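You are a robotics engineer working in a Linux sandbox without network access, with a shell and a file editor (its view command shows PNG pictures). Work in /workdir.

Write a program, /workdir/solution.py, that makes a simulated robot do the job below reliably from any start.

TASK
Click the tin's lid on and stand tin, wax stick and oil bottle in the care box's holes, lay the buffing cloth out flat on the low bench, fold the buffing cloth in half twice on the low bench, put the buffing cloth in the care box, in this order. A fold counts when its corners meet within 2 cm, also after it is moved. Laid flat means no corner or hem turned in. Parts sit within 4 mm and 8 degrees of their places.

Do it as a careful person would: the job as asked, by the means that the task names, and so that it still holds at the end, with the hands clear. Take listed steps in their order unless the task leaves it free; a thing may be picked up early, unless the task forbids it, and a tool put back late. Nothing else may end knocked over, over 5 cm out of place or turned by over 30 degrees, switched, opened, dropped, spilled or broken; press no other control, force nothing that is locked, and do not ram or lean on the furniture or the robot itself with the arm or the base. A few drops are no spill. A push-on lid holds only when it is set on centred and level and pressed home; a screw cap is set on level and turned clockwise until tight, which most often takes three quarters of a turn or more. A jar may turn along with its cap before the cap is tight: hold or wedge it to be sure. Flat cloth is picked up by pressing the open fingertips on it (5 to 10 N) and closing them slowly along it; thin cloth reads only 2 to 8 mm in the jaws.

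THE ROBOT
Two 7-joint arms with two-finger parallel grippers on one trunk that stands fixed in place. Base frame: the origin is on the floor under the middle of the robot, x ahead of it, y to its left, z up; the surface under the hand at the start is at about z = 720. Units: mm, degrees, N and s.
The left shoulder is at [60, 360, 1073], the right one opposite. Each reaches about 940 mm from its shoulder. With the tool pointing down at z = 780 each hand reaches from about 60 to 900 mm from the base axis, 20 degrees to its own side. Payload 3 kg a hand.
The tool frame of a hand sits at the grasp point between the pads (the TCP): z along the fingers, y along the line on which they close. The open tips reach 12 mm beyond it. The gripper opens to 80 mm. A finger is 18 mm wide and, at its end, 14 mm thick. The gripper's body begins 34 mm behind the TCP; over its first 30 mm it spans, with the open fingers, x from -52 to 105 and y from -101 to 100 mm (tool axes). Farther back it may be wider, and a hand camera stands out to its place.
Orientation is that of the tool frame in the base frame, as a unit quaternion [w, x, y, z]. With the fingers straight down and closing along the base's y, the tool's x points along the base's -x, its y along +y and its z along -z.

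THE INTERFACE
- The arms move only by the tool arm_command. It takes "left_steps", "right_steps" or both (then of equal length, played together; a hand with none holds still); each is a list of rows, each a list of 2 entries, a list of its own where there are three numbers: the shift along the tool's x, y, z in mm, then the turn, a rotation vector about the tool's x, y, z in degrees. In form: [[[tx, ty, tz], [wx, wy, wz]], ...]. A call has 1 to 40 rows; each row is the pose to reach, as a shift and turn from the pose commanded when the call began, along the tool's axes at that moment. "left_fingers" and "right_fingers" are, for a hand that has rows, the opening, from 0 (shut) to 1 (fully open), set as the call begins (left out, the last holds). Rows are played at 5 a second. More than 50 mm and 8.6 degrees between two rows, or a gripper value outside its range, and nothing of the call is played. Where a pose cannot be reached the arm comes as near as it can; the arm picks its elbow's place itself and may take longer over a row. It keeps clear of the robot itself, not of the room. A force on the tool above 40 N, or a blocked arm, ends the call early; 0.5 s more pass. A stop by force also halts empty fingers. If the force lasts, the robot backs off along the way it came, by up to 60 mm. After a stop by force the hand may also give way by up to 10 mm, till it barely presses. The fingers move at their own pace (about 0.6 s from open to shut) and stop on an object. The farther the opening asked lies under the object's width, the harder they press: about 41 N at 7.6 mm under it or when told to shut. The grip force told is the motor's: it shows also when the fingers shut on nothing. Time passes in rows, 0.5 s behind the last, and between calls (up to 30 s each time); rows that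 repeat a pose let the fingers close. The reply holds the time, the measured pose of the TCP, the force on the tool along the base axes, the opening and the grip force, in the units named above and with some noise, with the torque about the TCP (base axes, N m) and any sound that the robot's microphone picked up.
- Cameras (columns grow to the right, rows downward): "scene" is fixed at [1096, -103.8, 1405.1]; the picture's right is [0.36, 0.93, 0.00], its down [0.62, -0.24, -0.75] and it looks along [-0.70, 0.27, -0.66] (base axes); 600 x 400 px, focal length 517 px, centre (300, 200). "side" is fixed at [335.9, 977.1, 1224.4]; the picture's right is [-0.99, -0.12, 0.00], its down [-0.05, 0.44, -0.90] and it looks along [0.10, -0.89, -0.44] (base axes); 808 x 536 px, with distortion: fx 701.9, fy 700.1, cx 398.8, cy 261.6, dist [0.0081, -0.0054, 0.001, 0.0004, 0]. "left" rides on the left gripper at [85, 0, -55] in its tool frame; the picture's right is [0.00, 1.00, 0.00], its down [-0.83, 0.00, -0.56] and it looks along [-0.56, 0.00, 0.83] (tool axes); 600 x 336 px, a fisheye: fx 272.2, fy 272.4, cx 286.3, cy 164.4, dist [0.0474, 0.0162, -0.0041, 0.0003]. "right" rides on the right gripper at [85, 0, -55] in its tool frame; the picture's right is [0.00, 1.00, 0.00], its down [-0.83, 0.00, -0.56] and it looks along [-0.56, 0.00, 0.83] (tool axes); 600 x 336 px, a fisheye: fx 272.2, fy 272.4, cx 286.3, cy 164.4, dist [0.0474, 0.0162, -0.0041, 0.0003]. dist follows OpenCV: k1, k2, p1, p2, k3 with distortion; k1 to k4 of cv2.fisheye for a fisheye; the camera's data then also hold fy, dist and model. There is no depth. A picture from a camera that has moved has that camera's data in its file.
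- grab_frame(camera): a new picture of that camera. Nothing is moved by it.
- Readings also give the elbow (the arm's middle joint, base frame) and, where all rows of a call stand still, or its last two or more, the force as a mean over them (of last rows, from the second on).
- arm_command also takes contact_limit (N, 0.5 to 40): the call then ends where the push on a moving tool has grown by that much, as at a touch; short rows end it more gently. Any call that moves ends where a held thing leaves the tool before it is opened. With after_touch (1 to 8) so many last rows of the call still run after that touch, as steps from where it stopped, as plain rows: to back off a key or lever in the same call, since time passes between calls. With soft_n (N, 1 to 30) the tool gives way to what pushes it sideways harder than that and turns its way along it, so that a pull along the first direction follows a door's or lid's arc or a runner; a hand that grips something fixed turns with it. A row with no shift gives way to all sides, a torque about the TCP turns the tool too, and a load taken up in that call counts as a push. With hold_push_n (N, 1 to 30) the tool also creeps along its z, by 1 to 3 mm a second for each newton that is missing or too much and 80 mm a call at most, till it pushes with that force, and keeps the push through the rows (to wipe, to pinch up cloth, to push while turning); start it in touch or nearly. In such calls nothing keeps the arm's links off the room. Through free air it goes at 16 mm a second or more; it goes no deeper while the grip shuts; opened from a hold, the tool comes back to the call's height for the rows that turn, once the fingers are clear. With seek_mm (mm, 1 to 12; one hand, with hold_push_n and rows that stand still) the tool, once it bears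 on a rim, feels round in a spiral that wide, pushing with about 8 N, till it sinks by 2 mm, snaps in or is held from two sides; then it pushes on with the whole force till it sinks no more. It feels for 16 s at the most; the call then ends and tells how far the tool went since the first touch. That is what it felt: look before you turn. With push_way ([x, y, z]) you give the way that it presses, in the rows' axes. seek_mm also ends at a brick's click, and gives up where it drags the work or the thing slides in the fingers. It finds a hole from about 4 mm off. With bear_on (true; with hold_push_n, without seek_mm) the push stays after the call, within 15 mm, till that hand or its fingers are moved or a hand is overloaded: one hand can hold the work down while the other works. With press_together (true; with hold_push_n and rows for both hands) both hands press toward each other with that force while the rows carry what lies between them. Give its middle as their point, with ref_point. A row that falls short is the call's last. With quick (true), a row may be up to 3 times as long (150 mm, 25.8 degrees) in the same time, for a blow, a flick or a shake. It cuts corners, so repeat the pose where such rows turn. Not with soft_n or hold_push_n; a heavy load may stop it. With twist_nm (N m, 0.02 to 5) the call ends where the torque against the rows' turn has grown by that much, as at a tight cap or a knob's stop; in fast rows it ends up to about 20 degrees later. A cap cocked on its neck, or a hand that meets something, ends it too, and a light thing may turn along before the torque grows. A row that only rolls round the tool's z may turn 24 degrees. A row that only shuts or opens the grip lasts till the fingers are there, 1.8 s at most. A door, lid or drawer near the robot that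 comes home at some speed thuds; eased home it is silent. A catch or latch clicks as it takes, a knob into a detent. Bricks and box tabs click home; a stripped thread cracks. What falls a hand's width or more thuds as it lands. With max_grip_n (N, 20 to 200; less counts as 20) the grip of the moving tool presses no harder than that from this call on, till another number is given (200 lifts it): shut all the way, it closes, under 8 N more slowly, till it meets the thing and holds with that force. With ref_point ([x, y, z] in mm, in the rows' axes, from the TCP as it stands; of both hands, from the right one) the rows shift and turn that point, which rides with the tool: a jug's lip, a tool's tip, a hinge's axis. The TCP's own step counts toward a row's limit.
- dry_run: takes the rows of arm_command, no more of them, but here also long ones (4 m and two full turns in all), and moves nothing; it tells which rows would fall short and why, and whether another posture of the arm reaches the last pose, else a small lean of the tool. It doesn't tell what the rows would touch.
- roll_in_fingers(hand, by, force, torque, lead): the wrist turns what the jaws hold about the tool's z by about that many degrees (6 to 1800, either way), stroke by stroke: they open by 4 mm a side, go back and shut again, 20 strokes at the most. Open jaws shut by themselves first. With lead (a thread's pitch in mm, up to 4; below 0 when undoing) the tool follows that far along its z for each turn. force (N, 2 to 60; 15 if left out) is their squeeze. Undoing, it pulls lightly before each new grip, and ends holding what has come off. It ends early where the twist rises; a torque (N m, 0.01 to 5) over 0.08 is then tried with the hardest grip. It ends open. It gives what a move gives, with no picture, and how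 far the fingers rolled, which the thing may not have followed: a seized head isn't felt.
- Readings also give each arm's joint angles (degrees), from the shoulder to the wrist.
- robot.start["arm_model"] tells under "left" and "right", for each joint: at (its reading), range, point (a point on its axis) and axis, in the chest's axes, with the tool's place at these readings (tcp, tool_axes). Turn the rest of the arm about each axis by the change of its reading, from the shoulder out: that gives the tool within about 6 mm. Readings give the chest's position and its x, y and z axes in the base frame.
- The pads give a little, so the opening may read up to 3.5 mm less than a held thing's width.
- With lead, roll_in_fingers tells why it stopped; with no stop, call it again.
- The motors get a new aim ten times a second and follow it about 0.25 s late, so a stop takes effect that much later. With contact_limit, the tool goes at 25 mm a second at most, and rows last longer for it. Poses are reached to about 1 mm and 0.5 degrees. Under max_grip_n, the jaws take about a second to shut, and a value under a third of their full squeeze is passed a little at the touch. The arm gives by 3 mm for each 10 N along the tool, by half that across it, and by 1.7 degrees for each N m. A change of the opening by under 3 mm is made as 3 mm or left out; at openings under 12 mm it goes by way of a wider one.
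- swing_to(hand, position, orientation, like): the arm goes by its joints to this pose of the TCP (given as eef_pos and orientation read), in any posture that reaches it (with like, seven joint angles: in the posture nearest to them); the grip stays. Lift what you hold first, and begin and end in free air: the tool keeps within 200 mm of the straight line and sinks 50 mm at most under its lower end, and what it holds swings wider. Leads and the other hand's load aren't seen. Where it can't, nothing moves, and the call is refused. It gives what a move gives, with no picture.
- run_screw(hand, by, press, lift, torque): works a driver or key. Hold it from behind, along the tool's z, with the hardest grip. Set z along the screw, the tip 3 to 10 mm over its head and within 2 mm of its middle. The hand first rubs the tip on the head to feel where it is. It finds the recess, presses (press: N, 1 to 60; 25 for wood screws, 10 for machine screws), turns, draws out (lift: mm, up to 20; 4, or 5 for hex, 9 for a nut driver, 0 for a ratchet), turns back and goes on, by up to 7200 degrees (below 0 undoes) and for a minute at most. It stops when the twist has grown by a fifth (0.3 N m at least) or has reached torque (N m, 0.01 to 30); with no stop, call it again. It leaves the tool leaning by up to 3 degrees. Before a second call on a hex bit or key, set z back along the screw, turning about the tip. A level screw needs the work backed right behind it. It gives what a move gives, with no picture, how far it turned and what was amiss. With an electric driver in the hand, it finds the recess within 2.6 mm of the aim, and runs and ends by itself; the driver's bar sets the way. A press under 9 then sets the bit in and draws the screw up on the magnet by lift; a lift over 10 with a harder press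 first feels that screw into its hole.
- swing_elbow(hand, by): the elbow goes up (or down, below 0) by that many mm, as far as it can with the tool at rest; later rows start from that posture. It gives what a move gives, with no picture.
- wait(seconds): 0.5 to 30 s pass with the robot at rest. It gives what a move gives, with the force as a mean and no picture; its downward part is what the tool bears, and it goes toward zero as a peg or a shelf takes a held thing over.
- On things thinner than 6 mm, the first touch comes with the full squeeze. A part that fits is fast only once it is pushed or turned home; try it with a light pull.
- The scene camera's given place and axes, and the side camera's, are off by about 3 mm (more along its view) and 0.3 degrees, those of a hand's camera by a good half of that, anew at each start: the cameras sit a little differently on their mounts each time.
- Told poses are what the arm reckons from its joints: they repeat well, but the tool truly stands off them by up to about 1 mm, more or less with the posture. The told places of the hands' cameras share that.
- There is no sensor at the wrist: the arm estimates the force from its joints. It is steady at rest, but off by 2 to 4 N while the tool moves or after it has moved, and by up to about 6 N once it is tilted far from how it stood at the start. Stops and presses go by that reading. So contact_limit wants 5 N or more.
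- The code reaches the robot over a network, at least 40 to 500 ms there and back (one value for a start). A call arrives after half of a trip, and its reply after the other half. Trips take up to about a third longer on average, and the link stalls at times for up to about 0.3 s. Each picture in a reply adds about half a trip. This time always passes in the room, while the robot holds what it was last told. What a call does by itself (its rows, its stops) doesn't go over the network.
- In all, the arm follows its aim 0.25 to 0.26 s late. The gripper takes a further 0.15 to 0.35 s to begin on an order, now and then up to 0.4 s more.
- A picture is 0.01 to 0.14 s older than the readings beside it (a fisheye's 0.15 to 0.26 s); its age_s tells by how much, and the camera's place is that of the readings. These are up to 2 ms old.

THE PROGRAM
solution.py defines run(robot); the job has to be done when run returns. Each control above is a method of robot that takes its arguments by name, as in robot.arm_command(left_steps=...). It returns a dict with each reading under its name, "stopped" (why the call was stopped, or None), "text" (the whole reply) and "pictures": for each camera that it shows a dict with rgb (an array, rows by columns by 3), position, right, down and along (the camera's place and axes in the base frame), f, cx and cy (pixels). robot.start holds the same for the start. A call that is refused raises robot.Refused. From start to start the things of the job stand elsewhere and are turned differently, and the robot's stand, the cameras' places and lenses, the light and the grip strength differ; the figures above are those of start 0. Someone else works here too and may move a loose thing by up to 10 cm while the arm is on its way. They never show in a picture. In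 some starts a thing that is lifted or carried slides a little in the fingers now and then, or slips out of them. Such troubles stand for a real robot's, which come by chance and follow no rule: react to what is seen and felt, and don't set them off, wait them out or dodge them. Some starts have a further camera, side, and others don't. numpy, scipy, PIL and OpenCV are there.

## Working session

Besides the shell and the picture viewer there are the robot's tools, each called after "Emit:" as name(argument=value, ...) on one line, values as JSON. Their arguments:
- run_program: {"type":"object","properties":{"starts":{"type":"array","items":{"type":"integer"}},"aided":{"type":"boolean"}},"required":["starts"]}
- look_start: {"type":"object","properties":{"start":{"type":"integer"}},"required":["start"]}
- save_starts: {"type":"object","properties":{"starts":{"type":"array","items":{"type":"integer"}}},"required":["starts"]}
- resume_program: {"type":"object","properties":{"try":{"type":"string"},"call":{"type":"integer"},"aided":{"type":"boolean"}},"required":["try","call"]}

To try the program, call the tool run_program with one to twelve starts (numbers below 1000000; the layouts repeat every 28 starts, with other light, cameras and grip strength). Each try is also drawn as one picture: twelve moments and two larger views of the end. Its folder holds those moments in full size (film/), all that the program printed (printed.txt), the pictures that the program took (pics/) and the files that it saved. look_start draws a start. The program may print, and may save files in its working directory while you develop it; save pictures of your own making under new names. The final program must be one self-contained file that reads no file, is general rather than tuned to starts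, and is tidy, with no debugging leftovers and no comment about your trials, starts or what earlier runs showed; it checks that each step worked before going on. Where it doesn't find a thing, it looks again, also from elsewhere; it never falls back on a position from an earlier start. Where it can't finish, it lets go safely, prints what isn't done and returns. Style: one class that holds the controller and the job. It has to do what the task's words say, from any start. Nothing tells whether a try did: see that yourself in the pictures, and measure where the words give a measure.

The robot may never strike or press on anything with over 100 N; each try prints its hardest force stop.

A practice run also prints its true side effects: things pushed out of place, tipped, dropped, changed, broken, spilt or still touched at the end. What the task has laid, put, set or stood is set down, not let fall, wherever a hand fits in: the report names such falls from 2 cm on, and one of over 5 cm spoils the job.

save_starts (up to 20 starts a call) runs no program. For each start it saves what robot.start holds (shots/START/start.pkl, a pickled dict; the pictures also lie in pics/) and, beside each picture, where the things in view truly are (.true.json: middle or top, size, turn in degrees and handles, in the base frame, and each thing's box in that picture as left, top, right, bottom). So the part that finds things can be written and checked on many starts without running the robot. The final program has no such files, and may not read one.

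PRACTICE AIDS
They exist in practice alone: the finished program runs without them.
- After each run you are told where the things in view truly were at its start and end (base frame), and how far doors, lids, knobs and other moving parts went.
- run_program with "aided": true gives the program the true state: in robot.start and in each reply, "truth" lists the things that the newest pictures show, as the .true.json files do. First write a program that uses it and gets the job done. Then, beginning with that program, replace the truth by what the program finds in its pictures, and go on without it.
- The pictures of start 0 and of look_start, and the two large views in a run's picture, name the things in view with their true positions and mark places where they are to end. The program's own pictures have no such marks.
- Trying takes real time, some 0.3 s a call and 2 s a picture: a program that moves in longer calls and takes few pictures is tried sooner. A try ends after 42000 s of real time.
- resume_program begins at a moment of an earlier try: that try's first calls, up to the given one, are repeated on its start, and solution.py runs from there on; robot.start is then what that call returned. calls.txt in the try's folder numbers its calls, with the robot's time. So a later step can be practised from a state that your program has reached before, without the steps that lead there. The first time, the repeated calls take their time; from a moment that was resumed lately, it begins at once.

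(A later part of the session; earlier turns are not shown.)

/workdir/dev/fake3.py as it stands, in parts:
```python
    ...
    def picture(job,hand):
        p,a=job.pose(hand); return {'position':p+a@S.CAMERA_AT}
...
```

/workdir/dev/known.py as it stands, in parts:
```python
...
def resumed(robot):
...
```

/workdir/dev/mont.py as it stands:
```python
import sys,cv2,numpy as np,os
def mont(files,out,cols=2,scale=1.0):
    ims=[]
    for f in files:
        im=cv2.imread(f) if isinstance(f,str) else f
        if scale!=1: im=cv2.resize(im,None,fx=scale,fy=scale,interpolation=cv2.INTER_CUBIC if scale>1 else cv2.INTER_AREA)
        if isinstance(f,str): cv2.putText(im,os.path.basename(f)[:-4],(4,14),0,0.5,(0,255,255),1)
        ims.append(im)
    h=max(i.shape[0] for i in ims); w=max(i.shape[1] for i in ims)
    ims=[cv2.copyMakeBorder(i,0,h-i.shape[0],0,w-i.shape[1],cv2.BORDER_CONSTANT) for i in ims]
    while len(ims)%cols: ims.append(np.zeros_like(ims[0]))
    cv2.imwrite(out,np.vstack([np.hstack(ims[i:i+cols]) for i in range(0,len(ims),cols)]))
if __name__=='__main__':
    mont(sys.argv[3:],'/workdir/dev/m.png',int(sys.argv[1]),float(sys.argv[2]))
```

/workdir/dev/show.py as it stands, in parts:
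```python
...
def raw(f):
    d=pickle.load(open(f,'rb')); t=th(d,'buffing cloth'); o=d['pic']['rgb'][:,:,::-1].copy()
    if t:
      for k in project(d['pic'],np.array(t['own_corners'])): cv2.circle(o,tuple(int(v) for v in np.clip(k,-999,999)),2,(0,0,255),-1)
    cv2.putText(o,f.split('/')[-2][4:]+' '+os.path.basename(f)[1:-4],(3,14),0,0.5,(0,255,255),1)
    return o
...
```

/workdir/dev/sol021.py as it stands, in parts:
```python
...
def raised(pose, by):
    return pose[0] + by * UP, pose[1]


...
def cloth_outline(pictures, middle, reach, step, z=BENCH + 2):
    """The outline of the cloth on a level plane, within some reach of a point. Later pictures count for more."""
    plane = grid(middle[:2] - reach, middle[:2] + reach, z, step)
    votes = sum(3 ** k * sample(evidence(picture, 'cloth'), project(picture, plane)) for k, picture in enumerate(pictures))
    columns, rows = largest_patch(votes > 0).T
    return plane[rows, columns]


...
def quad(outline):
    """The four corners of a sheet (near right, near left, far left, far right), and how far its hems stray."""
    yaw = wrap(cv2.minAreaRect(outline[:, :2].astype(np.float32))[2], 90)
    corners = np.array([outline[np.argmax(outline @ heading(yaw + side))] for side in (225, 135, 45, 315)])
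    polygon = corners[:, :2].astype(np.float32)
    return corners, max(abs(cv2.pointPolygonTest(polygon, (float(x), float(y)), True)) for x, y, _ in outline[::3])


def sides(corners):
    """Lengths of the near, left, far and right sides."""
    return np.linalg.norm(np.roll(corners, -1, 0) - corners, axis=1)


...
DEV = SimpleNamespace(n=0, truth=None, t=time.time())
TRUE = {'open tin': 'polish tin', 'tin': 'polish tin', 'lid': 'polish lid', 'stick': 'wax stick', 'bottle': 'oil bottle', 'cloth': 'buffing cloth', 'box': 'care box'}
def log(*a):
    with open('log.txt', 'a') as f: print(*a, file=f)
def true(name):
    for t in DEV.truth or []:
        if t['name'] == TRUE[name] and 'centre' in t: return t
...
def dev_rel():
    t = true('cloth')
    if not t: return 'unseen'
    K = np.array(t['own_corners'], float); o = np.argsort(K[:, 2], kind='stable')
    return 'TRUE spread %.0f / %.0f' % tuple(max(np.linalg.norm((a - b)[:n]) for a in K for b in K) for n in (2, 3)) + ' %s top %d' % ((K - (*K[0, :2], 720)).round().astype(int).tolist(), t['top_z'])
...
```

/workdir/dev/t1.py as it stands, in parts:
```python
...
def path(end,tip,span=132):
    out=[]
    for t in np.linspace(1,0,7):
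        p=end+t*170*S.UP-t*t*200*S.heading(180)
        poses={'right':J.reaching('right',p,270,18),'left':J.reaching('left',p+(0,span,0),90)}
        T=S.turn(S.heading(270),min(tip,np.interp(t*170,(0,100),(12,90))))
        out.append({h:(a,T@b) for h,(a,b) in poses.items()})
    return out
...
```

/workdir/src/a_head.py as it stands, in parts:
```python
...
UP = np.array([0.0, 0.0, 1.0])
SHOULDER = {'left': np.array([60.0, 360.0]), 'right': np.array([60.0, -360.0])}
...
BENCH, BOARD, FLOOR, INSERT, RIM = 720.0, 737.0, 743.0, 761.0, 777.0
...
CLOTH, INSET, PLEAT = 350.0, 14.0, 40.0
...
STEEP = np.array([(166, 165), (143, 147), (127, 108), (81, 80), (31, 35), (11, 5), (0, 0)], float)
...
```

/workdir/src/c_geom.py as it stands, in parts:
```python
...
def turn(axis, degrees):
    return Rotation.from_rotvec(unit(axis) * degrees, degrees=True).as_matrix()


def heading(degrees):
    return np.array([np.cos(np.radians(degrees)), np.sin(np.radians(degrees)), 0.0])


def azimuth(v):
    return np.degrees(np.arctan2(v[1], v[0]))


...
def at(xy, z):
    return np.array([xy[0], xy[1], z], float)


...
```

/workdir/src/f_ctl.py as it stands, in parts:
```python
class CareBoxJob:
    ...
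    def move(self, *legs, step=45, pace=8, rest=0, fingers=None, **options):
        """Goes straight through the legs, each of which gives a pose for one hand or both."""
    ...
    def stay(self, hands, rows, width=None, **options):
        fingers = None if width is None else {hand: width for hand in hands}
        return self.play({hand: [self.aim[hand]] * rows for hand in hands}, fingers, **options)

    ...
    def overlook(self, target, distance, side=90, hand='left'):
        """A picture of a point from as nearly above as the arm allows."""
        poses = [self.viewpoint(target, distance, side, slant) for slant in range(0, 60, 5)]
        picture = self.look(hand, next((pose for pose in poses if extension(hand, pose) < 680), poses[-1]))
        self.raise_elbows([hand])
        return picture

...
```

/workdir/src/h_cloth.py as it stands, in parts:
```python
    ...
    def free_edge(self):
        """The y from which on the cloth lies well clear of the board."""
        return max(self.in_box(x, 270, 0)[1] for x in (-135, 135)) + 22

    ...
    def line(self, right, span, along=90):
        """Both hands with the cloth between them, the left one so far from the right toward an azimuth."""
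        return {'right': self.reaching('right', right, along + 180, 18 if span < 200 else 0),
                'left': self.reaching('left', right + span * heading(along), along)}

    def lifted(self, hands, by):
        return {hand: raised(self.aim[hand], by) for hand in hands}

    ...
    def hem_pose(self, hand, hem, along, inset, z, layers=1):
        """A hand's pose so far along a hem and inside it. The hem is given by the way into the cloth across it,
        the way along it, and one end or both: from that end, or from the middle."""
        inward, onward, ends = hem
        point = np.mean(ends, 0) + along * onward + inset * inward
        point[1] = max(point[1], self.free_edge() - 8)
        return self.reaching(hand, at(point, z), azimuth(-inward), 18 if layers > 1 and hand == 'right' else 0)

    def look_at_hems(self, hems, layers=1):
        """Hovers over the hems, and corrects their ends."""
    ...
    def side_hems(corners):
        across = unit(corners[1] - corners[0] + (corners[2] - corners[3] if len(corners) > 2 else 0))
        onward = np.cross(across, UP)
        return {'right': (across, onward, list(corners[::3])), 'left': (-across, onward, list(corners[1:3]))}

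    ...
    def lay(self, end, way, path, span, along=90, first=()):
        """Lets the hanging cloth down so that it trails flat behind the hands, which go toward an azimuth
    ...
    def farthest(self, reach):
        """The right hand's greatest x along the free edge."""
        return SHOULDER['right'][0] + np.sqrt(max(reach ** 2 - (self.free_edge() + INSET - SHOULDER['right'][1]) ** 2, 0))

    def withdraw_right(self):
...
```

```bash
cd /workdir; cat dev/e9.py; echo ----; sed -n '/== flat/,/== spread/p' runs/022_start213/log.txt | head -75 | cut -c1-175; sed -n 196,204p runs/022_start213/calls.txt
```

```text
exec(open('/workdir/dev/lib.py').read())
ims=[]
for s,k in ((10,'hang'),(10,'pre'),(11,'hang'),(11,'pre'),(14,'hang'),(14,'pre'),(1,'pre'),(6,'hang')):
        d=load(glob.glob(f'runs/006_start{s}/p*_{k}.pkl')[0]); p=d['pic']; K=np.array(th(d,'buffing cloth')['own_corners']); A=K[K[:,2].argmin()]
        u=project(p,A); v=project(p,p['position']+200*lowest_sight(p))
        im=cv2.resize(cv2.getRectSubPix(p['rgb'][:,:,::-1].copy(),(120,120),(float(u[0]),float(u[1])+25)),None,fx=3,fy=3)
        m=cv2.resize(cv2.getRectSubPix(evidence(p,'cloth'),(120,120),(float(u[0]),float(u[1])+25)),None,fx=3,fy=3)
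        cv2.drawContours(im,cv2.findContours((m>0).astype(np.uint8),cv2.RETR_LIST,1)[0],-1,(0,255,255),1)
        cv2.circle(im,(180,105),3,(0,0,255),-1); cv2.circle(im,tuple(int(x) for x in (v-u)*3+(180,105)),3,(0,255,0),-1); ims.append(im); print(p['age_s'])
mont(ims,'dev/m.png',4,1)
----
  == flat
  == variant {'w2': 52, 'slow': 0, 'path1': 'taut', 'leave1': 'sweep', 'leave2': 'flat'}
  #186 r t=302.3 rt=1379 n=12  at [598. 134. 828.] err [0.9 0.2 0.5] 0.2 F [-1.  0. -1.] op 60.1 J [42, 49, 0, 80, 0, 50, -48]  
  #186 l t=302.3 rt=1379 n=12  at [591. 439. 828.] err [ 0.4 -0.7  0.5] 0.2 F [-0.  0.  2.] op 60.1 J [-20, 22, 11, 130, -9, 28, -91]  
  #187 picture right look_at_hems 
     cloth [[420, 107, 721], [774, 118, 721], [767, 466, 722], [415, 462, 722]] top 727.0 open 1.0
    corner [426. 109.] angle 87 [0.5 3.5]
    corner [773. 122.] angle 86 [1.9 4.7]
  #188 picture left look_at_hems 
     cloth [[420, 107, 721], [774, 118, 721], [767, 466, 722], [415, 462, 722]] top 727.0 open 1.0
    corner [417. 459.] angle 90 [0.8 0.8]
    corner [764. 464.] angle 92 [1.1 1.8]
  #189 r t=304.0 rt=1386 n=4  at [598. 129. 736.] err [ 0.4  0.2 -0.4] 0.2 F [ 0. -1.  0.] op 40.0 J [42, 59, 1, 77, -1, 44, -48]  
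  #189 l t=304.0 rt=1386 n=4  at [589. 447. 736.] err [ 0.5 -0.3 -0.2] 0.2 F [-1.  1.  1.] op 40.0 J [-18, 36, 7, 126, -14, 19, -88]  
  #190 r t=305.8 rt=1396 n=6 hold_p at [598. 130. 734.] err [ 0.9  0.7 -2. ] 0.2 F [-2. -3.  9.] op 40.0 J [42, 60, 1, 76, -1, 44, -48]  
  #190 l t=305.8 rt=1396 n=6 hold_p at [590. 447. 734.] err [ 0.8 -0.3 -2.3] 0.3 F [-3.  1.  8.] op 40.0 J [-18, 36, 7, 126, -14, 18, -88]  
  #191 r t=311.6 rt=1447 n=2 hold_p at [599. 130. 734.] err [0.7 0.2 0. ] 0.2 F [ 0. -1.  8.] op 3.2 J [42, 60, 1, 76, -1, 43, -48]  
  #191 l t=311.6 rt=1447 n=2 hold_p at [590. 447. 734.] err [ 0.5 -0.1  0. ] 0.3 F [-2. -1.  8.] op 3.2 J [-18, 36, 7, 126, -14, 18, -88]  
  #192 r t=312.5 rt=1454 n=2  at [598. 129. 745.] err [-0.7 -0.8 -6.9] 0.3 F [-1. -1. -1.] op 2.9 J [41, 58, 1, 78, -1, 44, -48]  
  #192 l t=312.5 rt=1454 n=2  at [589. 446. 748.] err [-1.4 -0.2 -3.8] 0.2 F [-1.  0.  2.] op 2.9 J [-19, 34, 8, 127, -13, 20, -88]  
    pinched 40.0 [2.9, 2.9]
  #193 r t=317.3 rt=1488 n=21  at [360. 337. 911.] err [-0.2  0.1  0.3] 0.5 F [ 1. -0. -0.] op 2.9 J [72, 49, -8, 69, 7, 63, 63]  
  #193 l t=317.3 rt=1488 n=21  at [684. 338. 911.] err [0.3 0.5 0.3] 0.4 F [-2.  0.  1.] op 2.9 J [-26, 28, 30, 110, -18, 48, -166]  
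  #194 r t=320.7 rt=1511 n=14  at [360. 137. 743.] err [ 0.  -0.1  1.6] 0.5 F [ 2. -0.  3.] op 2.9 J [67, 39, -7, 117, 11, 24, 51]  
  #194 l t=320.7 rt=1511 n=14  at [685. 137. 741.] err [ 0.8 -0.7  0.3] 0.3 F [-2. -2.  2.] op 3.2 J [-2, 52, 23, 96, -30, 38, -143]  
  #195 l t=322.1 rt=1518 n=2  at [685. 137. 741.] err [ 0.7 -0.2  0.4] 0.4 F [-2. -1.  1.] op 24.5 J [-2, 52, 23, 96, -30, 38, -142]  
  #195 r t=322.1 rt=1518 n=2  at [360. 137. 741.] err [-0.1  0.1  0.4] 0.2 F [ 1. -0.  0.] op 24.1 J [67, 39, -7, 117, 11, 24, 51]  
  #196 l t=323.7 rt=1525 n=5  at [684. 106. 754.] err [0.3 0.7 0.6] 0.4 F [-1. -1. -1.] op 24.5 J [1, 52, 24, 94, -29, 40, -141]  
  #196 r t=323.7 rt=1525 n=5  at [360. 105. 754.] err [-0.1 -0.3  0.5] 0.3 F [ 0.  1. -0.] op 24.1 J [66, 35, -7, 124, 11, 22, 49]  
  #197 l t=324.9 rt=1527 n=3  at [685. 105. 813.] err [ 0.7 -0.2 -0.2] 0.4 F [-0. -0.  0.] op 24.5 J [-1, 46, 27, 96, -27, 44, -142]  
  #197 r t=324.9 rt=1527 n=3  at [360. 105. 814.] err [ 0.1 -0.2  0.9] 0.2 F [-1. -1. -1.] op 24.1 J [67, 26, -10, 126, 9, 28, 51]  
  #198 r t=328.2 rt=1532 n=13  at [ 430. -201. 1021.] err [-0.1 -0.4  1. ] 0.1 F [-0. -0. -2.] op 24.1 J [55, -25, -32, 149, -16, 54, -44]  
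  #198 l t=328.2 rt=1532 n=13  at [685. 105. 890.] err [ 1.3 -0.1 -0.2] 0.4 F [-1.  0.  3.] op 24.5 J [-4, 38, 30, 97, -23, 51, -144]  
  #199 r t=330.3 rt=1535 n=1 swing at [ 556. -147. 1000.] err [-0.  -0.4  0.3] 0.3 F [-0. -1.  0.] op 24.1 J [21, 3, 2, 126, 0, 51, -56]  
  #200 l t=334.5 rt=1541 n=18  at [ 524.  137. 1045.] err [1.5 0.1 0.5] 0.3 F [-2.  3.  1.] op 79.9 J [16, 8, 21, 113, -29, 83, -44]  
  #201 picture left overlook 
     cloth [[346, 295, 723], [347, 286, 721], [694, 287, 721], [700, 296, 723]] top 736.0 open 0.51
  == folded 350.0 [173. 349. 169. 360.] stray 5 TRUE open 0.51 top 736 sides [9, 347, 11, 354] diag [348, 353] z [3, 1, 1, 3]
  #202 r t=337.2 rt=1547 n=10  at [523. 141. 828.] err [-2.   0.4  0. ] 0.3 F [-0. -1. -2.] op 60.1 J [32, 39, 16, 106, 9, 24, -56]  
  #202 l t=337.2 rt=1547 n=10  at [524. 272. 829.] err [1.2 0.4 0.7] 0.2 F [ 0. -0.  1.] op 60.1 J [-4, 15, 13, 142, -9, 23, -72]  
  #203 picture right look_at_hems 
     cloth [[346, 295, 723], [347, 286, 721], [694, 287, 721], [700, 296, 723]] top 736.0 open 0.51
    corner [331. 130.] angle 86 [ 0.5 14.3]
    corner [715. 131.] angle 84 [9.6 0.9]
  #204 picture left look_at_hems 
     cloth [[346, 295, 723], [347, 286, 721], [694, 287, 721], [700, 296, 723]] top 736.0 open 0.51
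    corner [347. 291.] angle 91 [6.1 1.2]
    corner [699. 293.] angle 96 [1.  5.6]
  #205 r t=338.9 rt=1553 n=4  at [525. 140. 738.] err [ 0.  -0.3  0.1] 0.3 F [ 0.  0. -1.] op 51.8 J [33, 51, 14, 101, 9, 18, -59]  
  #205 l t=338.9 rt=1553 n=4  at [526. 276. 738.] err [ 0.3  0.6 -0.1] 0.2 F [-0. -1.  2.] op 51.8 J [1, 30, 6, 138, -16, 12, -67]  
  #206 r t=340.7 rt=1561 n=6 hold_p at [526. 142. 736.] err [ 1.2  2.  -1.6] 0.3 F [-1. -2.  7.] op 52.2 J [34, 51, 14, 100, 9, 18, -59]  
  #206 l t=340.7 rt=1561 n=6 hold_p at [526. 275. 735.] err [ 0.6  0.1 -3.1] 0.2 F [-2.  0.  9.] op 51.8 J [1, 31, 6, 138, -16, 12, -67]  
  #207 r t=343.9 rt=1580 n=2 hold_p at [526. 143. 736.] err [-0.2  0.9  0. ] 0.4 F [-0.  0.  8.] op 2.2 J [33, 51, 14, 100, 9, 17, -59]  
  #207 l t=343.9 rt=1580 n=2 hold_p at [526. 275. 735.] err [ 0.4 -0.4  0.1] 0.3 F [-2. -0.  8.] op 2.5 J [1, 31, 7, 138, -16, 12, -67]  
  #208 r t=344.9 rt=1586 n=2  at [525. 142. 748.] err [-0.8 -1.2 -6.3] 0.2 F [-1.  1. -3.] op 2.2 J [33, 49, 14, 102, 9, 18, -58]  
  #208 l t=344.9 rt=1586 n=2  at [525. 276. 750.] err [-0.8  0.7 -2.5] 0.1 F [-0.  0.  1.] op 2.5 J [0, 28, 8, 139, -15, 14, -68]  
    pinched 52 [2.2, 2.5]
  #209 picture right take_hems 
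     cloth [[364, 294, 721], [359, 281, 721], [682, 288, 721], [684, 295, 723]] top 752.0 open 0.46
    grip TRUE spread 325 / 325 [[0, 0, 1], [-5, -13, 1], [318, -6, 1], [320, 1, 3]] top 752
  #210 picture left take_hems 
     cloth [[364, 294, 721], [359, 281, 721], [682, 288, 721], [684, 295, 723]] top 752.0 open 0.46
    grip TRUE spread 325 / 325 [[0, 0, 1], [-5, -13, 1], [318, -6, 1], [320, 1, 3]] top 752
  #211 l t=347.1 rt=1601 n=2  at [526. 276. 750.] err [0.1 0.  0. ] 0.0 F [-0.  0.  1.] op 51.8 J [-1, 28, 8, 139, -15, 14, -68]  
  #212 l t=348.5 rt=1607 n=4  at [525. 275. 821.] err [-0.8 -0.6  0.1] 0.0 F [-1. -0.  1.] op 51.8 J [-5, 16, 14, 142, -10, 22, -72]  
  #213 l t=349.7 rt=1613 n=3  at [524. 272. 828.] err [ 0.2 -0.2 -0.4] 0.1 F [-0. -0.  2.] op 59.8 J [-5, 15, 14, 143, -10, 23, -71]  
  #214 picture left look_at_hems 
     cloth [[364, 294, 721], [359, 281, 721], [682, 288, 721], [684, 295, 723]] top 750.0 open 0.46
    corner [366. 290.] angle 93 [6.8 1.2]
    corner [684. 292.] angle 97 [1.4 5.4]
  #215 l t=351.2 rt=1621 n=4  at [527. 270. 738.] err [-0.  -0.3 -0.2] 0.1 F [-1.  0.  1.] op 51.8 J [1, 31, 7, 138, -18, 12, -65]  
  #216 l t=353.0 rt=1631 n=6 hold_p at [528. 270. 735.] err [ 0.9 -0.1 -3. ] 0.3 F [-3. -0.  6.] op 51.8 J [1, 31, 7, 137, -18, 12, -65]  
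  #217 l t=355.4 rt=1646 n=2 hold_p at [529. 270. 735.] err [ 0.4 -0.3 -0.1] 0.4 F [-1. -1.  8.] op 4.0 J [1, 31, 7, 137, -18, 12, -65]  
  #218 l t=356.4 rt=1653 n=2  at [527. 270. 750.] err [-1.8  0.3 -2.9] 0.2 F [-0. -1.  1.] op 4.0 J [0, 29, 8, 139, -17, 14, -65]  
    pinched 52 [4.0]
196 323.7 s arm_command
197 324.9 s arm_command
198 328.2 s arm_command
199 330.3 s swing_to
200 334.5 s arm_command
201 334.6 s grab_frame
202 337.2 s arm_command
203 337.3 s grab_frame
204 337.5 s grab_frame
```

```bash
cd /workdir
python dev/state.py | tail -1 | cut -c1-100; grep -o "213: {[^}]*}" dev/known.py; cat dev/build.sh; cat src/e_sheet.py; cat src/c_geom2.py
```

```text
[84, 85, 86, 87, 88, 89, 90, 91, 92, 93, 94, 95, 112, 113, 117, 118, 120, 121, 122, 123, 125, 126, 1
213: {'box': [500.4, -180.8, 0.0], 'yaw': -0.1, 'cam': [0.5, 2.3], 'white': {'left': [0.07769999653100967, -0.12690000236034393], 'right': [0.08739999681711197, -0.1467999964952469]}
#!/bin/bash
# usage: build.sh main.py   (dev build)
cd /workdir; cat src/[a-y]_*.py src/z_dev.py "$@" > solution.py; python -m py_compile solution.py


def largest_patch(mask):
    """The pixels (column, row) round the largest patch of a mask."""
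    mask = cv2.morphologyEx(mask.astype(np.uint8), cv2.MORPH_OPEN, np.ones((3, 3), np.uint8))
    contours = cv2.findContours(mask, cv2.RETR_EXTERNAL, cv2.CHAIN_APPROX_NONE)[0]
    contour = max(contours, key=cv2.contourArea, default=None)
    if contour is None or cv2.contourArea(contour) < 300:
        raise RuntimeError('the cloth is not to be seen')
    return contour[:, 0]


def cloth_outline(pictures, middle, reach, step, z=BENCH + 2):
    """The outline of the cloth on a level plane, within some reach of a point. Later pictures count for more."""
    plane = grid(middle[:2] - reach, middle[:2] + reach, z, step)
    votes = sum(3 ** k * sample(evidence(picture, 'cloth'), project(picture, plane)) for k, picture in enumerate(pictures))
    columns, rows = largest_patch(votes > 0).T
    return plane[rows, columns]


def area(outline):
    return cv2.contourArea(outline[:, :2].astype(np.float32))


def corner(outline, toward):
    """The point of an outline that sticks out most toward an azimuth, and whether it is a clean right angle."""
    around = np.roll(outline, -np.argmax(outline @ heading(toward)), 0)
    tip, hems, offsets = around[0], [], []
    for side in (around, around[::-1]):
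        distance = np.linalg.norm(side - tip, axis=1)
        points = side[np.argmax(distance > 10):np.argmax(distance > 55)]
        if len(points) < 5:
            return SimpleNamespace(point=tip, clean=False)
        hem = unit(points[-3:].mean(0) - points[:3].mean(0))
        hems.append(hem)
        offsets.append(abs(np.cross(points - tip, hem)[:, 2]).max())
    log('    corner', tip[:2].round(), 'angle %.0f' % np.degrees(np.arccos(hems[0] @ hems[1])), np.round(offsets, 1))  #D
    return SimpleNamespace(point=tip, clean=abs(hems[0] @ hems[1]) < 0.3 and max(offsets) < 7)


def corner_spread(outline, toward):
    """How far apart the corners of the plies lie; they make steps where the outline sticks out toward an azimuth."""
    tip = outline[np.argmax(outline @ heading(toward))]
    near = outline[np.linalg.norm(outline - tip, axis=1) < 45]
    first, last = (near[np.argmax(near @ heading(toward + side))] for side in (-31, 31))
    return np.linalg.norm(first - last)


def quad(outline):
    """The four corners of a sheet (near right, near left, far left, far right), and how far its hems stray."""
    yaw = wrap(cv2.minAreaRect(outline[:, :2].astype(np.float32))[2], 90)
    corners = np.array([outline[np.argmax(outline @ heading(yaw + side))] for side in (225, 135, 45, 315)])
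    polygon = corners[:, :2].astype(np.float32)
    return corners, max(abs(cv2.pointPolygonTest(polygon, (float(x), float(y)), True)) for x, y, _ in outline[::3])


def sides(corners):
    """Lengths of the near, left, far and right sides."""
    return np.linalg.norm(np.roll(corners, -1, 0) - corners, axis=1)


def taut(hang, travel):
    """The way down that keeps a hanging cloth taut, level at first and steep at last: height over the end, distance to it."""
    return [(t * (hang + 15), t * t * travel) for t in np.linspace(1, 0, 7)]


def lowest_sight(picture):
    """The line of sight to the lowest tip of the hanging cloth."""
    pixels = largest_patch(evidence(picture, 'cloth') > 0)
    matrix = np.array([[picture['f'], 0, picture['cx']], [0, picture['fy'], picture['cy']], [0, 0, 1]])
    flat = cv2.fisheye.undistortPoints(pixels[None].astype(float), matrix, np.array(picture['dist'], float))[0]
    sights = flat @ np.array([picture['right'], picture['down']]) + picture['along']
    return unit(sights[np.argmin(sights[:, 2] / np.hypot(sights[:, 0], sights[:, 1]))])


def meeting(origins, sights):
    """The point nearest to some lines, and how far it is off them."""
    across = np.eye(3) - np.einsum('ij,ik->ijk', sights, sights)
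    point = np.linalg.solve(across.sum(0), np.einsum('ijk,ik->j', across, origins))
    return point, np.linalg.norm(np.einsum('ijk,ik->ij', across, point - origins), axis=1).max()


def twist(hand, position, axes):
    """Splits a tool's turn into its lean (a rotation vector) and its camera's azimuth, unwound as the wrist needs."""
    normal = np.cross(-UP, axes[:, 2])
    lean = normal / max(np.linalg.norm(normal), 1e-9) * np.degrees(np.arccos(np.clip(-axes[2, 2], -1, 1)))
    side = azimuth(Rotation.from_rotvec(-lean, degrees=True).apply(axes[:, 0]))
    middle = wrist_middle(hand, position)
    return lean, middle + wrap(side - middle)


def wrist_middle(hand, position):
    """The camera's azimuth with the last joint in the middle of its range."""
    return azimuth(position[:2] - SHOULDER[hand]) + (135 if hand == 'left' else 225)


def extension(hand, pose):
    """How far the wrist stands from the shoulder; the arm works well from about 230 to 710 mm."""
    back = pose[0] - 207 * pose[1][:, 2] - at(SHOULDER[hand], 1073)
    along = back @ pose[1][:, 2]
    return np.hypot(along, np.linalg.norm(back - along * pose[1][:, 2]) - 88)


def at_ease(hand, pose):
    return 230 < extension(hand, pose) < 712 and abs(twist(hand, *pose)[1] - wrist_middle(hand, pose[0])) < 150


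def rows_needed(hand, start, end, step, pace):
    (lean0, side0), (lean1, side1) = twist(hand, *start), twist(hand, *end)
    degrees = np.linalg.norm(lean1 - lean0) + abs(side1 - side0)
    return max(1, int(np.ceil(max(np.linalg.norm(end[0] - start[0]) / step, degrees / pace))))


def between(hand, start, end, count):
    (lean0, side0), (lean1, side1) = twist(hand, *start), twist(hand, *end)
    return [(start[0] + t * (end[0] - start[0]),
             Rotation.from_rotvec(lean0 + t * (lean1 - lean0), degrees=True).as_matrix()
             @ tool(side0 + t * (side1 - side0))) for t in np.arange(1, count + 1) / count]


def raised(pose, by):
    return pose[0] + by * UP, pose[1]


def hand_gap(pose, opening, points):
    """The least distance between some points and the hand, which is taken as a few boxes."""
    half = opening / 2
    boxes = np.array([[(-23, 0, -100), (23, 101, -34)], [(-52, 0, -84), (-22, 17, -44)],
                      [(72, 0, -85), (112, 22, -47)], [(-55, 0, -280), (55, 55, -100)],
                      [(-9, half, -12), (9, half + 14, 12)], [(-11, half, -34), (11, half + 27, -12)]])
    local = (points - pose[0]) @ pose[1]
    local[:, 1] = abs(local[:, 1])
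    beyond = np.maximum(np.maximum(boxes[:, :1] - local, local - boxes[:, 1:]), 0)
    return np.linalg.norm(beyond, axis=2).min()
```

```bash
cd /workdir; cat > dev/x1.py <<'E'

def snap(job, note, hands=('left',)):
    for hand in hands: job.picture(hand)
    log('  == %s' % note, [job.opening(h) for h in SHOULDER], dev_rel(), '#%d' % DEV.n)
def xpinch(job, poses, width, push, drift=None, slack=0):
    job.move({h: raised(p, 42) for h, p in poses.items()}, {h: raised(p, 2) for h, p in poses.items()}, step=30, fingers=dict.fromkeys(poses, width))
    job.stay(poses, 6, hold_push_n=push)
    for opening in () if drift is None else (*np.arange(width - 7, 11.0, -7), 0):
        job.move({h: (at(point + drift * (width - opening) / 2, job.aim[h][0][2]), axes) for h, (point, axes) in poses.items()},
                 rest=1, fingers=dict.fromkeys(poses, float(opening)), hold_push_n=push)
    if slack:
        job.stay(poses, 2, slack, hold_push_n=push); snap(job, 'half shut')
        job.move(job.lifted(poses, 3 + push * .3), rest=1); job.stay(poses, 3, 0)
    elif job.stay(poses, 2, 0, hold_push_n=push): job.stay(poses, 2, 0, hold_push_n=push)
    job.move(job.lifted(poses, 18), step=9, fingers=dict.fromkeys(poses, 0))
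def held(job):
    tips = {h: p + 6 * a[:, 2] for h, (p, a) in job.aim.items()}
    return np.linalg.norm(tips['left'] - tips['right']), azimuth(tips['left'] - tips['right'])
def sweep(job, way, h):
    job.stay(SHOULDER, 2, 24)
    job.move(*({hand: (p + far * heading(way) + high * UP, a) for hand, (p, a) in job.aim.items()} for far, high in ((10, 10), (12 + h, 12))), step=8)
    job.move(job.lifted(SHOULDER, 60), step=20)
def xlay(job, hang, h, steep=1.06):
    span, along = held(job)
    job.move(*[job.line(at(job.aim['right'][0], z), span, along) for z in (830, 945)], step=35, rest=3)
    snap(job, 'hanging')
    end = np.array([np.clip(job.farthest(890) - 175, 440, 520), job.free_edge() + INSET, BENCH + 25])
    job.lay(end, 180, STEEP * (1, steep) * hang / 150, span)
    snap(job, 'laid')
    return end, span
def xsee(job, end, span):
    job.withdraw_right()
    middle = at(end + (68, span / 2, 0), BENCH + 4)
    corners, stray = quad(cloth_outline([job.overlook(middle - 30 * heading(90), 327)], middle, 320, 1, middle[2]))
    log('  == folded 175', sides(corners).round(), 'stray %.0f' % stray, dev_rel(), '#%d' % DEV.n)
    return corners
def spread():
    K = np.array(true('cloth')['own_corners'], float)
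    return max(np.linalg.norm(a - b) for a in K for b in K)
def fold2(job, W=80, N=8, along=2, left=17, right=9, slack=0, steep=1.06):
    log('  == fold2', W, N, along, left, right, slack, steep)
    middle = at(job.aim['left'][0] + (0, 85, 0), BENCH + 3)
    corners = quad(cloth_outline([job.picture('left')], middle, 320, 1, middle[2]))[0]
    hems = job.side_hems(corners); job.look_at_hems(hems, 2)
    xpinch(job, {h: job.hem_pose(h, hem, along, {'left': left, 'right': right}[h], BENCH + 16, 2) for h, hem in hems.items()}, W, N, slack=slack)
    snap(job, 'grip', SHOULDER)
    end, span = xlay(job, 175 - W / 2, W / 2, steep)
    sweep(job, 180, W / 2)
    return xsee(job, end, span)
def spine(job, corners, W=48, N=8, nose=-4, drift=1, roll=0, left=17, right=9, steep=1.06, how='sweep'):
    log('  == spine', W, N, nose, drift, roll, left, right, steep, how)
    hems = job.side_hems(corners[:2]); job.look_at_hems(hems, 4); onward = hems['left'][1]
    poses = {h: job.hem_pose(h, hem, W / 2 + nose, {'left': left, 'right': right}[h], BENCH + 22, 4) for h, hem in hems.items()}
    poses = {h: (p, turn(np.cross(onward, UP), roll) @ a) for h, (p, a) in poses.items()}
    xpinch(job, poses, W, N, drift * onward if drift else None)
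    snap(job, 'grip', SHOULDER)
    end, span = xlay(job, 175 - W - max(nose, 0), W / 2, steep)
    if how == 'sweep': sweep(job, 180, W / 2 + 15)
    else:
        job.stay(SHOULDER, 4, hold_push_n=6); poses = dict(job.aim)
        for opening in (*np.arange(18, W - 3, 10), W):
            job.move({h: (at(p + (6 - opening) / 2 * heading(0), job.aim[h][0][2]), a) for h, (p, a) in poses.items()}, rest=1, fingers=dict.fromkeys(poses, float(opening)), hold_push_n=6)
        job.move(job.lifted(SHOULDER, 70), step=20)
    return xsee(job, end, span)
def run(robot):
    job, s = resumed(robot)
    try: plan(job)
    except Exception: log('FATAL', traceback.format_exc()[-500:])
E
cat > dev/xb.sh <<'E'
#!/bin/bash
# xb.sh 'python body of plan(job)'
cd /workdir; printf 'def plan(job):\n    %s\n' "$1" > dev/plan.py; dev/build.sh dev/known.py dev/x1.py dev/plan.py
E
cat > dev/xr.sh <<'E'
#!/bin/bash
cd /workdir; for d in $(ls -d runs/* | tail -${1:-1}); do echo $d; grep -E -A${2:-0} "  == |FATAL|ERROR" $d/log.txt | grep -v '^--' | sed -e 's/TRUE spread//' -e 's/  == //' | cut -c1-150; done
E
chmod +x dev/xb.sh dev/xr.sh; grep -n "def turn" -A4 src/c_geom.py; grep -n "def tool" -A6 src/c_geom.py; dev/xb.sh 'c = fold2(job, 80, 8)'
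```

```text
7:def turn(axis, degrees):
8-    return Rotation.from_rotvec(unit(axis) * degrees, degrees=True).as_matrix()
9-
10-
11-def heading(degrees):
31:def tool(camera_side, lean=0.0, toward=None):
32-    """Fingers down with the camera toward an azimuth; the tips then lean toward another (default: the same)."""
33-    down = np.column_stack([heading(camera_side), heading(camera_side - 90), -UP])
34-    return turn(heading((camera_side if toward is None else toward) - 90), lean) @ down
35-
36-
37-def project(picture, points):
```

Emit:
resume_program(try="022_start213", call=201, aided=true)

```text
start 213: the program ran to its end; ended at 368 s after 21 calls; force stops 1, the hardest at 40 N; side effects: none; picture: runs/023_start213/film.png
truly, at the start (base frame, mm): polish tin middle [407.0, 68.0, 754.0], turned -90.0 degrees; wax stick middle [545.0, 38.0, 768.0], turned -82.0 degrees; oil bottle middle [600.0, 38.0, 783.0], turned -90.0 degrees; polish lid middle [488.0, 38.0, 743.0], turned -90.0 degrees; buffing cloth middle [485.0, 270.0, 738.0], its own corners [[451.0, 365.0, 721.0], [489.0, 250.0, 721.0], [615.0, 134.0, 721.0], [400.0, 308.0, 721.0]], 27% lying open; low bench top [633.0, 240.0, 720.0], turned -90.0 degrees; care box top [500.0, -219.0, 743.0], turned -90.0 degrees; care box middle [500.0, -180.0, 757.0], turned -90.0 degrees; care kit board middle [500.0, -130.0, 735.0], turned -90.0 degrees; folded orange t-shirt middle [520.0, 711.0, 749.0], turned -89.0 degrees; folded orange t-shirt middle [526.0, 703.0, 729.0], turned -91.0 degrees
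truly, at the end (base frame, mm): polish tin middle [434.0, -64.0, 760.0], turned 159.0 degrees; wax stick middle [510.0, -64.0, 774.0], turned -90.0 degrees; oil bottle middle [572.0, -64.0, 789.0], turned -90.0 degrees; polish lid middle [434.0, -64.0, 775.0], turned -106.0 degrees; buffing cloth middle [578.0, 186.0, 727.0], its own corners [[648.0, 273.0, 721.0], [649.0, 246.0, 721.0], [664.0, 265.0, 721.0], [667.0, 270.0, 724.0]], 26% lying open; low bench top [633.0, 240.0, 720.0], turned -90.0 degrees; care box top [500.0, -220.0, 743.0], turned -90.0 degrees; care box middle [500.0, -181.0, 757.0], turned -90.0 degrees; care kit board middle [500.0, -130.0, 735.0], turned -90.0 degrees
truly, parts that move: first castor wheel turns from 0 (shut) to 360 (open) degrees: -0 at the start, -0 to -0 on the way, -0 at the end; first castor fork turns from 0 (shut) to 360 (open) degrees: 0 at the start, 0 to 0 on the way, 0 at the end
```

```bash
cd /workdir; dev/xr.sh
```

```text
runs/023_start213
fold2 80 8 2 17 9 0 1.06
grip [4.3, 4.3]  293 / 293 [[0, 0, 1], [-5, -13, 1], [285, -3, 1], [287, 6, 3]] top 764 #10
hanging [4.3, 4.3]  43 / 44 [[0, 0, 64], [-10, -25, 53], [25, -20, 65], [30, -10, 64]] top 959 #12
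laid [4.3, 4.3]  30 / 30 [[0, 0, 1], [1, -27, 1], [16, -8, 1], [19, -3, 3]] top 761 #15
folded 175 [182. 178. 172. 160.] stray 9  30 / 30 [[0, 0, 1], [1, -27, 1], [16, -8, 1], [19, -3, 4]] top 748 #21
```

```bash
cd /workdir; cat > dev/xv.py <<'E'
import sys,glob; sys.path.insert(0,'/workdir/dev')
from show import *
d=sorted(glob.glob('runs/*'))[-int(sys.argv[1])]
fs=[f for f in sorted(glob.glob(d+'/p*.pkl')) if any(k in f for k in sys.argv[2].split(','))]
ims=[]
for f in fs:
    o=raw(f); ims.append((255*(o/255.)**0.75).astype('uint8'))
mont(ims,'dev/m.png',3,float(sys.argv[3]) if len(sys.argv)>3 else 0.8)
E
python dev/xv.py 1 snap,overlook; ls runs/023_start213
```

```text
calls.txt
film
film.png
log.txt
p001_fold2.pkl
p003_look_at_hems.pkl
p004_look_at_hems.pkl
p009_snap.pkl
p010_snap.pkl
p012_snap.pkl
p015_snap.pkl
p021_overlook.pkl
pics
printed.txt
solution.py
```

View /workdir/dev/m.png

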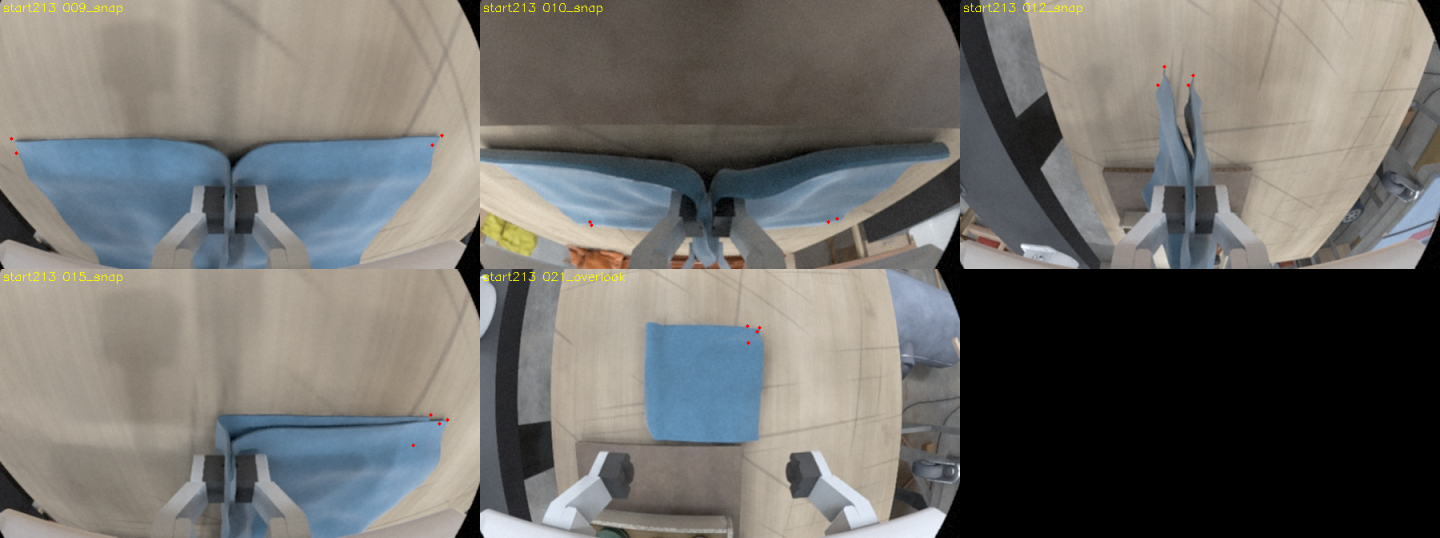

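```bash
cd /workdir; dev/xb.sh 'c = fold2(job, 80, 8, left=26, steep=0.92); c = spine(job, c, 48, 8, -4, 1, 6)'
```

```text
(no output)
```

Emit:
resume_program(try="022_start213", call=201, aided=true)

```text
start 213: the program ran to its end; ended at 409 s after 48 calls; force stops 0; side effects: none; picture: runs/024_start213/film.png
truly, at the start (base frame, mm): polish tin middle [407.0, 68.0, 754.0], turned -90.0 degrees; wax stick middle [545.0, 38.0, 768.0], turned -82.0 degrees; oil bottle middle [600.0, 38.0, 783.0], turned -90.0 degrees; polish lid middle [488.0, 38.0, 743.0], turned -90.0 degrees; buffing cloth middle [485.0, 270.0, 738.0], its own corners [[451.0, 365.0, 721.0], [489.0, 250.0, 721.0], [615.0, 134.0, 721.0], [400.0, 308.0, 721.0]], 27% lying open; low bench top [633.0, 240.0, 720.0], turned -90.0 degrees; care box top [500.0, -219.0, 743.0], turned -90.0 degrees; care box middle [500.0, -180.0, 757.0], turned -90.0 degrees; care kit board middle [500.0, -130.0, 735.0], turned -90.0 degrees; folded orange t-shirt middle [520.0, 711.0, 749.0], turned -89.0 degrees; folded orange t-shirt middle [526.0, 703.0, 729.0], turned -91.0 degrees
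truly, at the end (base frame, mm): polish tin middle [434.0, -64.0, 760.0], turned 159.0 degrees; wax stick middle [510.0, -64.0, 774.0], turned -90.0 degrees; oil bottle middle [572.0, -64.0, 789.0], turned -90.0 degrees; polish lid middle [434.0, -64.0, 775.0], turned -106.0 degrees; buffing cloth middle [557.0, 188.0, 731.0], its own corners [[629.0, 289.0, 724.0], [666.0, 212.0, 722.0], [668.0, 210.0, 724.0], [662.0, 232.0, 723.0]], 26% lying open; low bench top [633.0, 240.0, 720.0], turned -90.0 degrees; care box top [500.0, -220.0, 743.0], turned -90.0 degrees; care box middle [500.0, -181.0, 757.0], turned -90.0 degrees; care kit board middle [500.0, -130.0, 735.0], turned -90.0 degrees
truly, parts that move: first castor wheel turns from 0 (shut) to 360 (open) degrees: -0 at the start, -0 to -0 on the way, -0 at the end; first castor fork turns from 0 (shut) to 360 (open) degrees: 0 at the start, 0 to 0 on the way, 0 at the end
```

```bash
cd /workdir; dev/xr.sh
```

```text
runs/024_start213
fold2 80 8 2 26 9 0 0.92
grip [5.4, 3.2]  283 / 283 [[0, 0, 1], [-13, -17, 1], [267, -22, 1], [270, -14, 3]] top 766 #10
hanging [5.4, 3.2]  43 / 46 [[0, 0, 82], [-13, -25, 64], [12, -41, 64], [16, -31, 64]] top 962 #12
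laid [5.4, 3.2]  64 / 64 [[0, 0, 4], [35, -53, 1], [44, -44, 7], [47, -33, 4]] top 762 #15
folded 175 [175. 191. 162. 164.] stray 29  64 / 64 [[0, 0, 4], [34, -54, 2], [43, -46, 8], [45, -37, 8]] top 752 #21
spine 48 8 -4 1 6 17 9 1.06 sweep
grip [4.3, 9.0]  77 / 77 [[0, 0, 2], [34, -69, 1], [40, -51, 1], [38, -41, 1]] top 766 #36
hanging [4.3, 8.6]  66 / 74 [[0, 0, 98], [11, -65, 64], [20, -63, 69], [20, -47, 75]] top 960 #38
laid [4.3, 8.6]  89 / 89 [[0, 0, 3], [46, -73, 2], [48, -75, 3], [41, -50, 2]] top 760 #41
folded 175 [178. 139. 197. 142.] stray 42  88 / 88 [[0, 0, 4], [37, -77, 2], [39, -79, 4], [33, -57, 3]] top 753 #48
```

```bash
cd /workdir; ls runs | tail -3; python dev/xv.py 1 snap,overlook 0.8; grep -E "^  #" runs/024_start213/log.txt | grep -E " l t=" | cut -c1-110 | head -14
```

```text
022_start222
023_start213
024_start213
  #2 l t=337.4 rt=8 n=10  at [523. 272. 828.] err [0.1 0.3 0.5] 0.1 F [-1. -0.  1.] op 60.1 J [-4, 15, 14, 143
  #5 l t=339.1 rt=15 n=4  at [526. 266. 738.] err [ 0.7 -0.1 -0.2] 0.2 F [1. 0. 2.] op 79.9 J [2, 31, 7, 138, 
  #6 l t=340.9 rt=29 n=6 hold_p at [526. 266. 735.] err [ 0.6 -0.  -3. ] 0.2 F [-2.  1.  7.] op 79.9 J [2, 31,
  #7 l t=346.7 rt=92 n=2 hold_p at [526. 266. 735.] err [ 0.3 -0.5  0.1] 0.5 F [-1. -1.  8.] op 5.8 J [3, 31, 
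  #8 l t=347.7 rt=103 n=2  at [526. 266. 750.] err [ 0.   0.4 -3. ] 0.3 F [-1. -3.  1.] op 5.4 J [1, 28, 7, 13
  #11 l t=350.5 rt=142 n=10  at [526. 265. 945.] err [-0.2  0.5  0.3] 0.3 F [-1. -1.  2.] op 5.4 J [-7, -1, 19
  #13 l t=352.6 rt=173 n=7  at [656. 246. 894.] err [-0.4  0.   0. ] 0.2 F [-1. -2.  2.] op 5.4 J [-4, 24, 16,
  #14 l t=355.6 rt=214 n=12  at [519. 246. 746.] err [-0.8  0.2  0.8] 0.3 F [-0. -3.  2.] op 5.4 J [2, 29, 9, 
  #16 l t=357.2 rt=229 n=2  at [519. 246. 745.] err [-0.9  0.2  0.3] 0.2 F [-0. -2.  2.] op 24.5 J [2, 29, 9, 
  #17 l t=359.4 rt=250 n=8  at [468. 247. 758.] err [-0.4  0.9  1.1] 0.3 F [-0. -0.  2.] op 24.5 J [3, 23, 8, 
  #18 l t=360.6 rt=259 n=3  at [467. 247. 818.] err [-0.6  0.9  0.5] 0.2 F [-1.  1.  1.] op 24.5 J [-4, 12, 17
  #19 l t=363.7 rt=267 n=13  at [468. 426. 890.] err [-0.4  1.   0. ] 0.2 F [-1.  0.  2.] op 24.5 J [-20, -3, 
  #20 l t=366.3 rt=273 n=10  at [587. 118. 958.] err [-0.6  0.5  0.3] 0.3 F [-1.  2.  1.] op 79.6 J [10, 26, 2
  #22 l t=369.3 rt=283 n=11  at [501. 258. 828.] err [-0.5  1.1  0.2] 0.4 F [-0.  0.  3.] op 59.4 J [-18, 14, 
```

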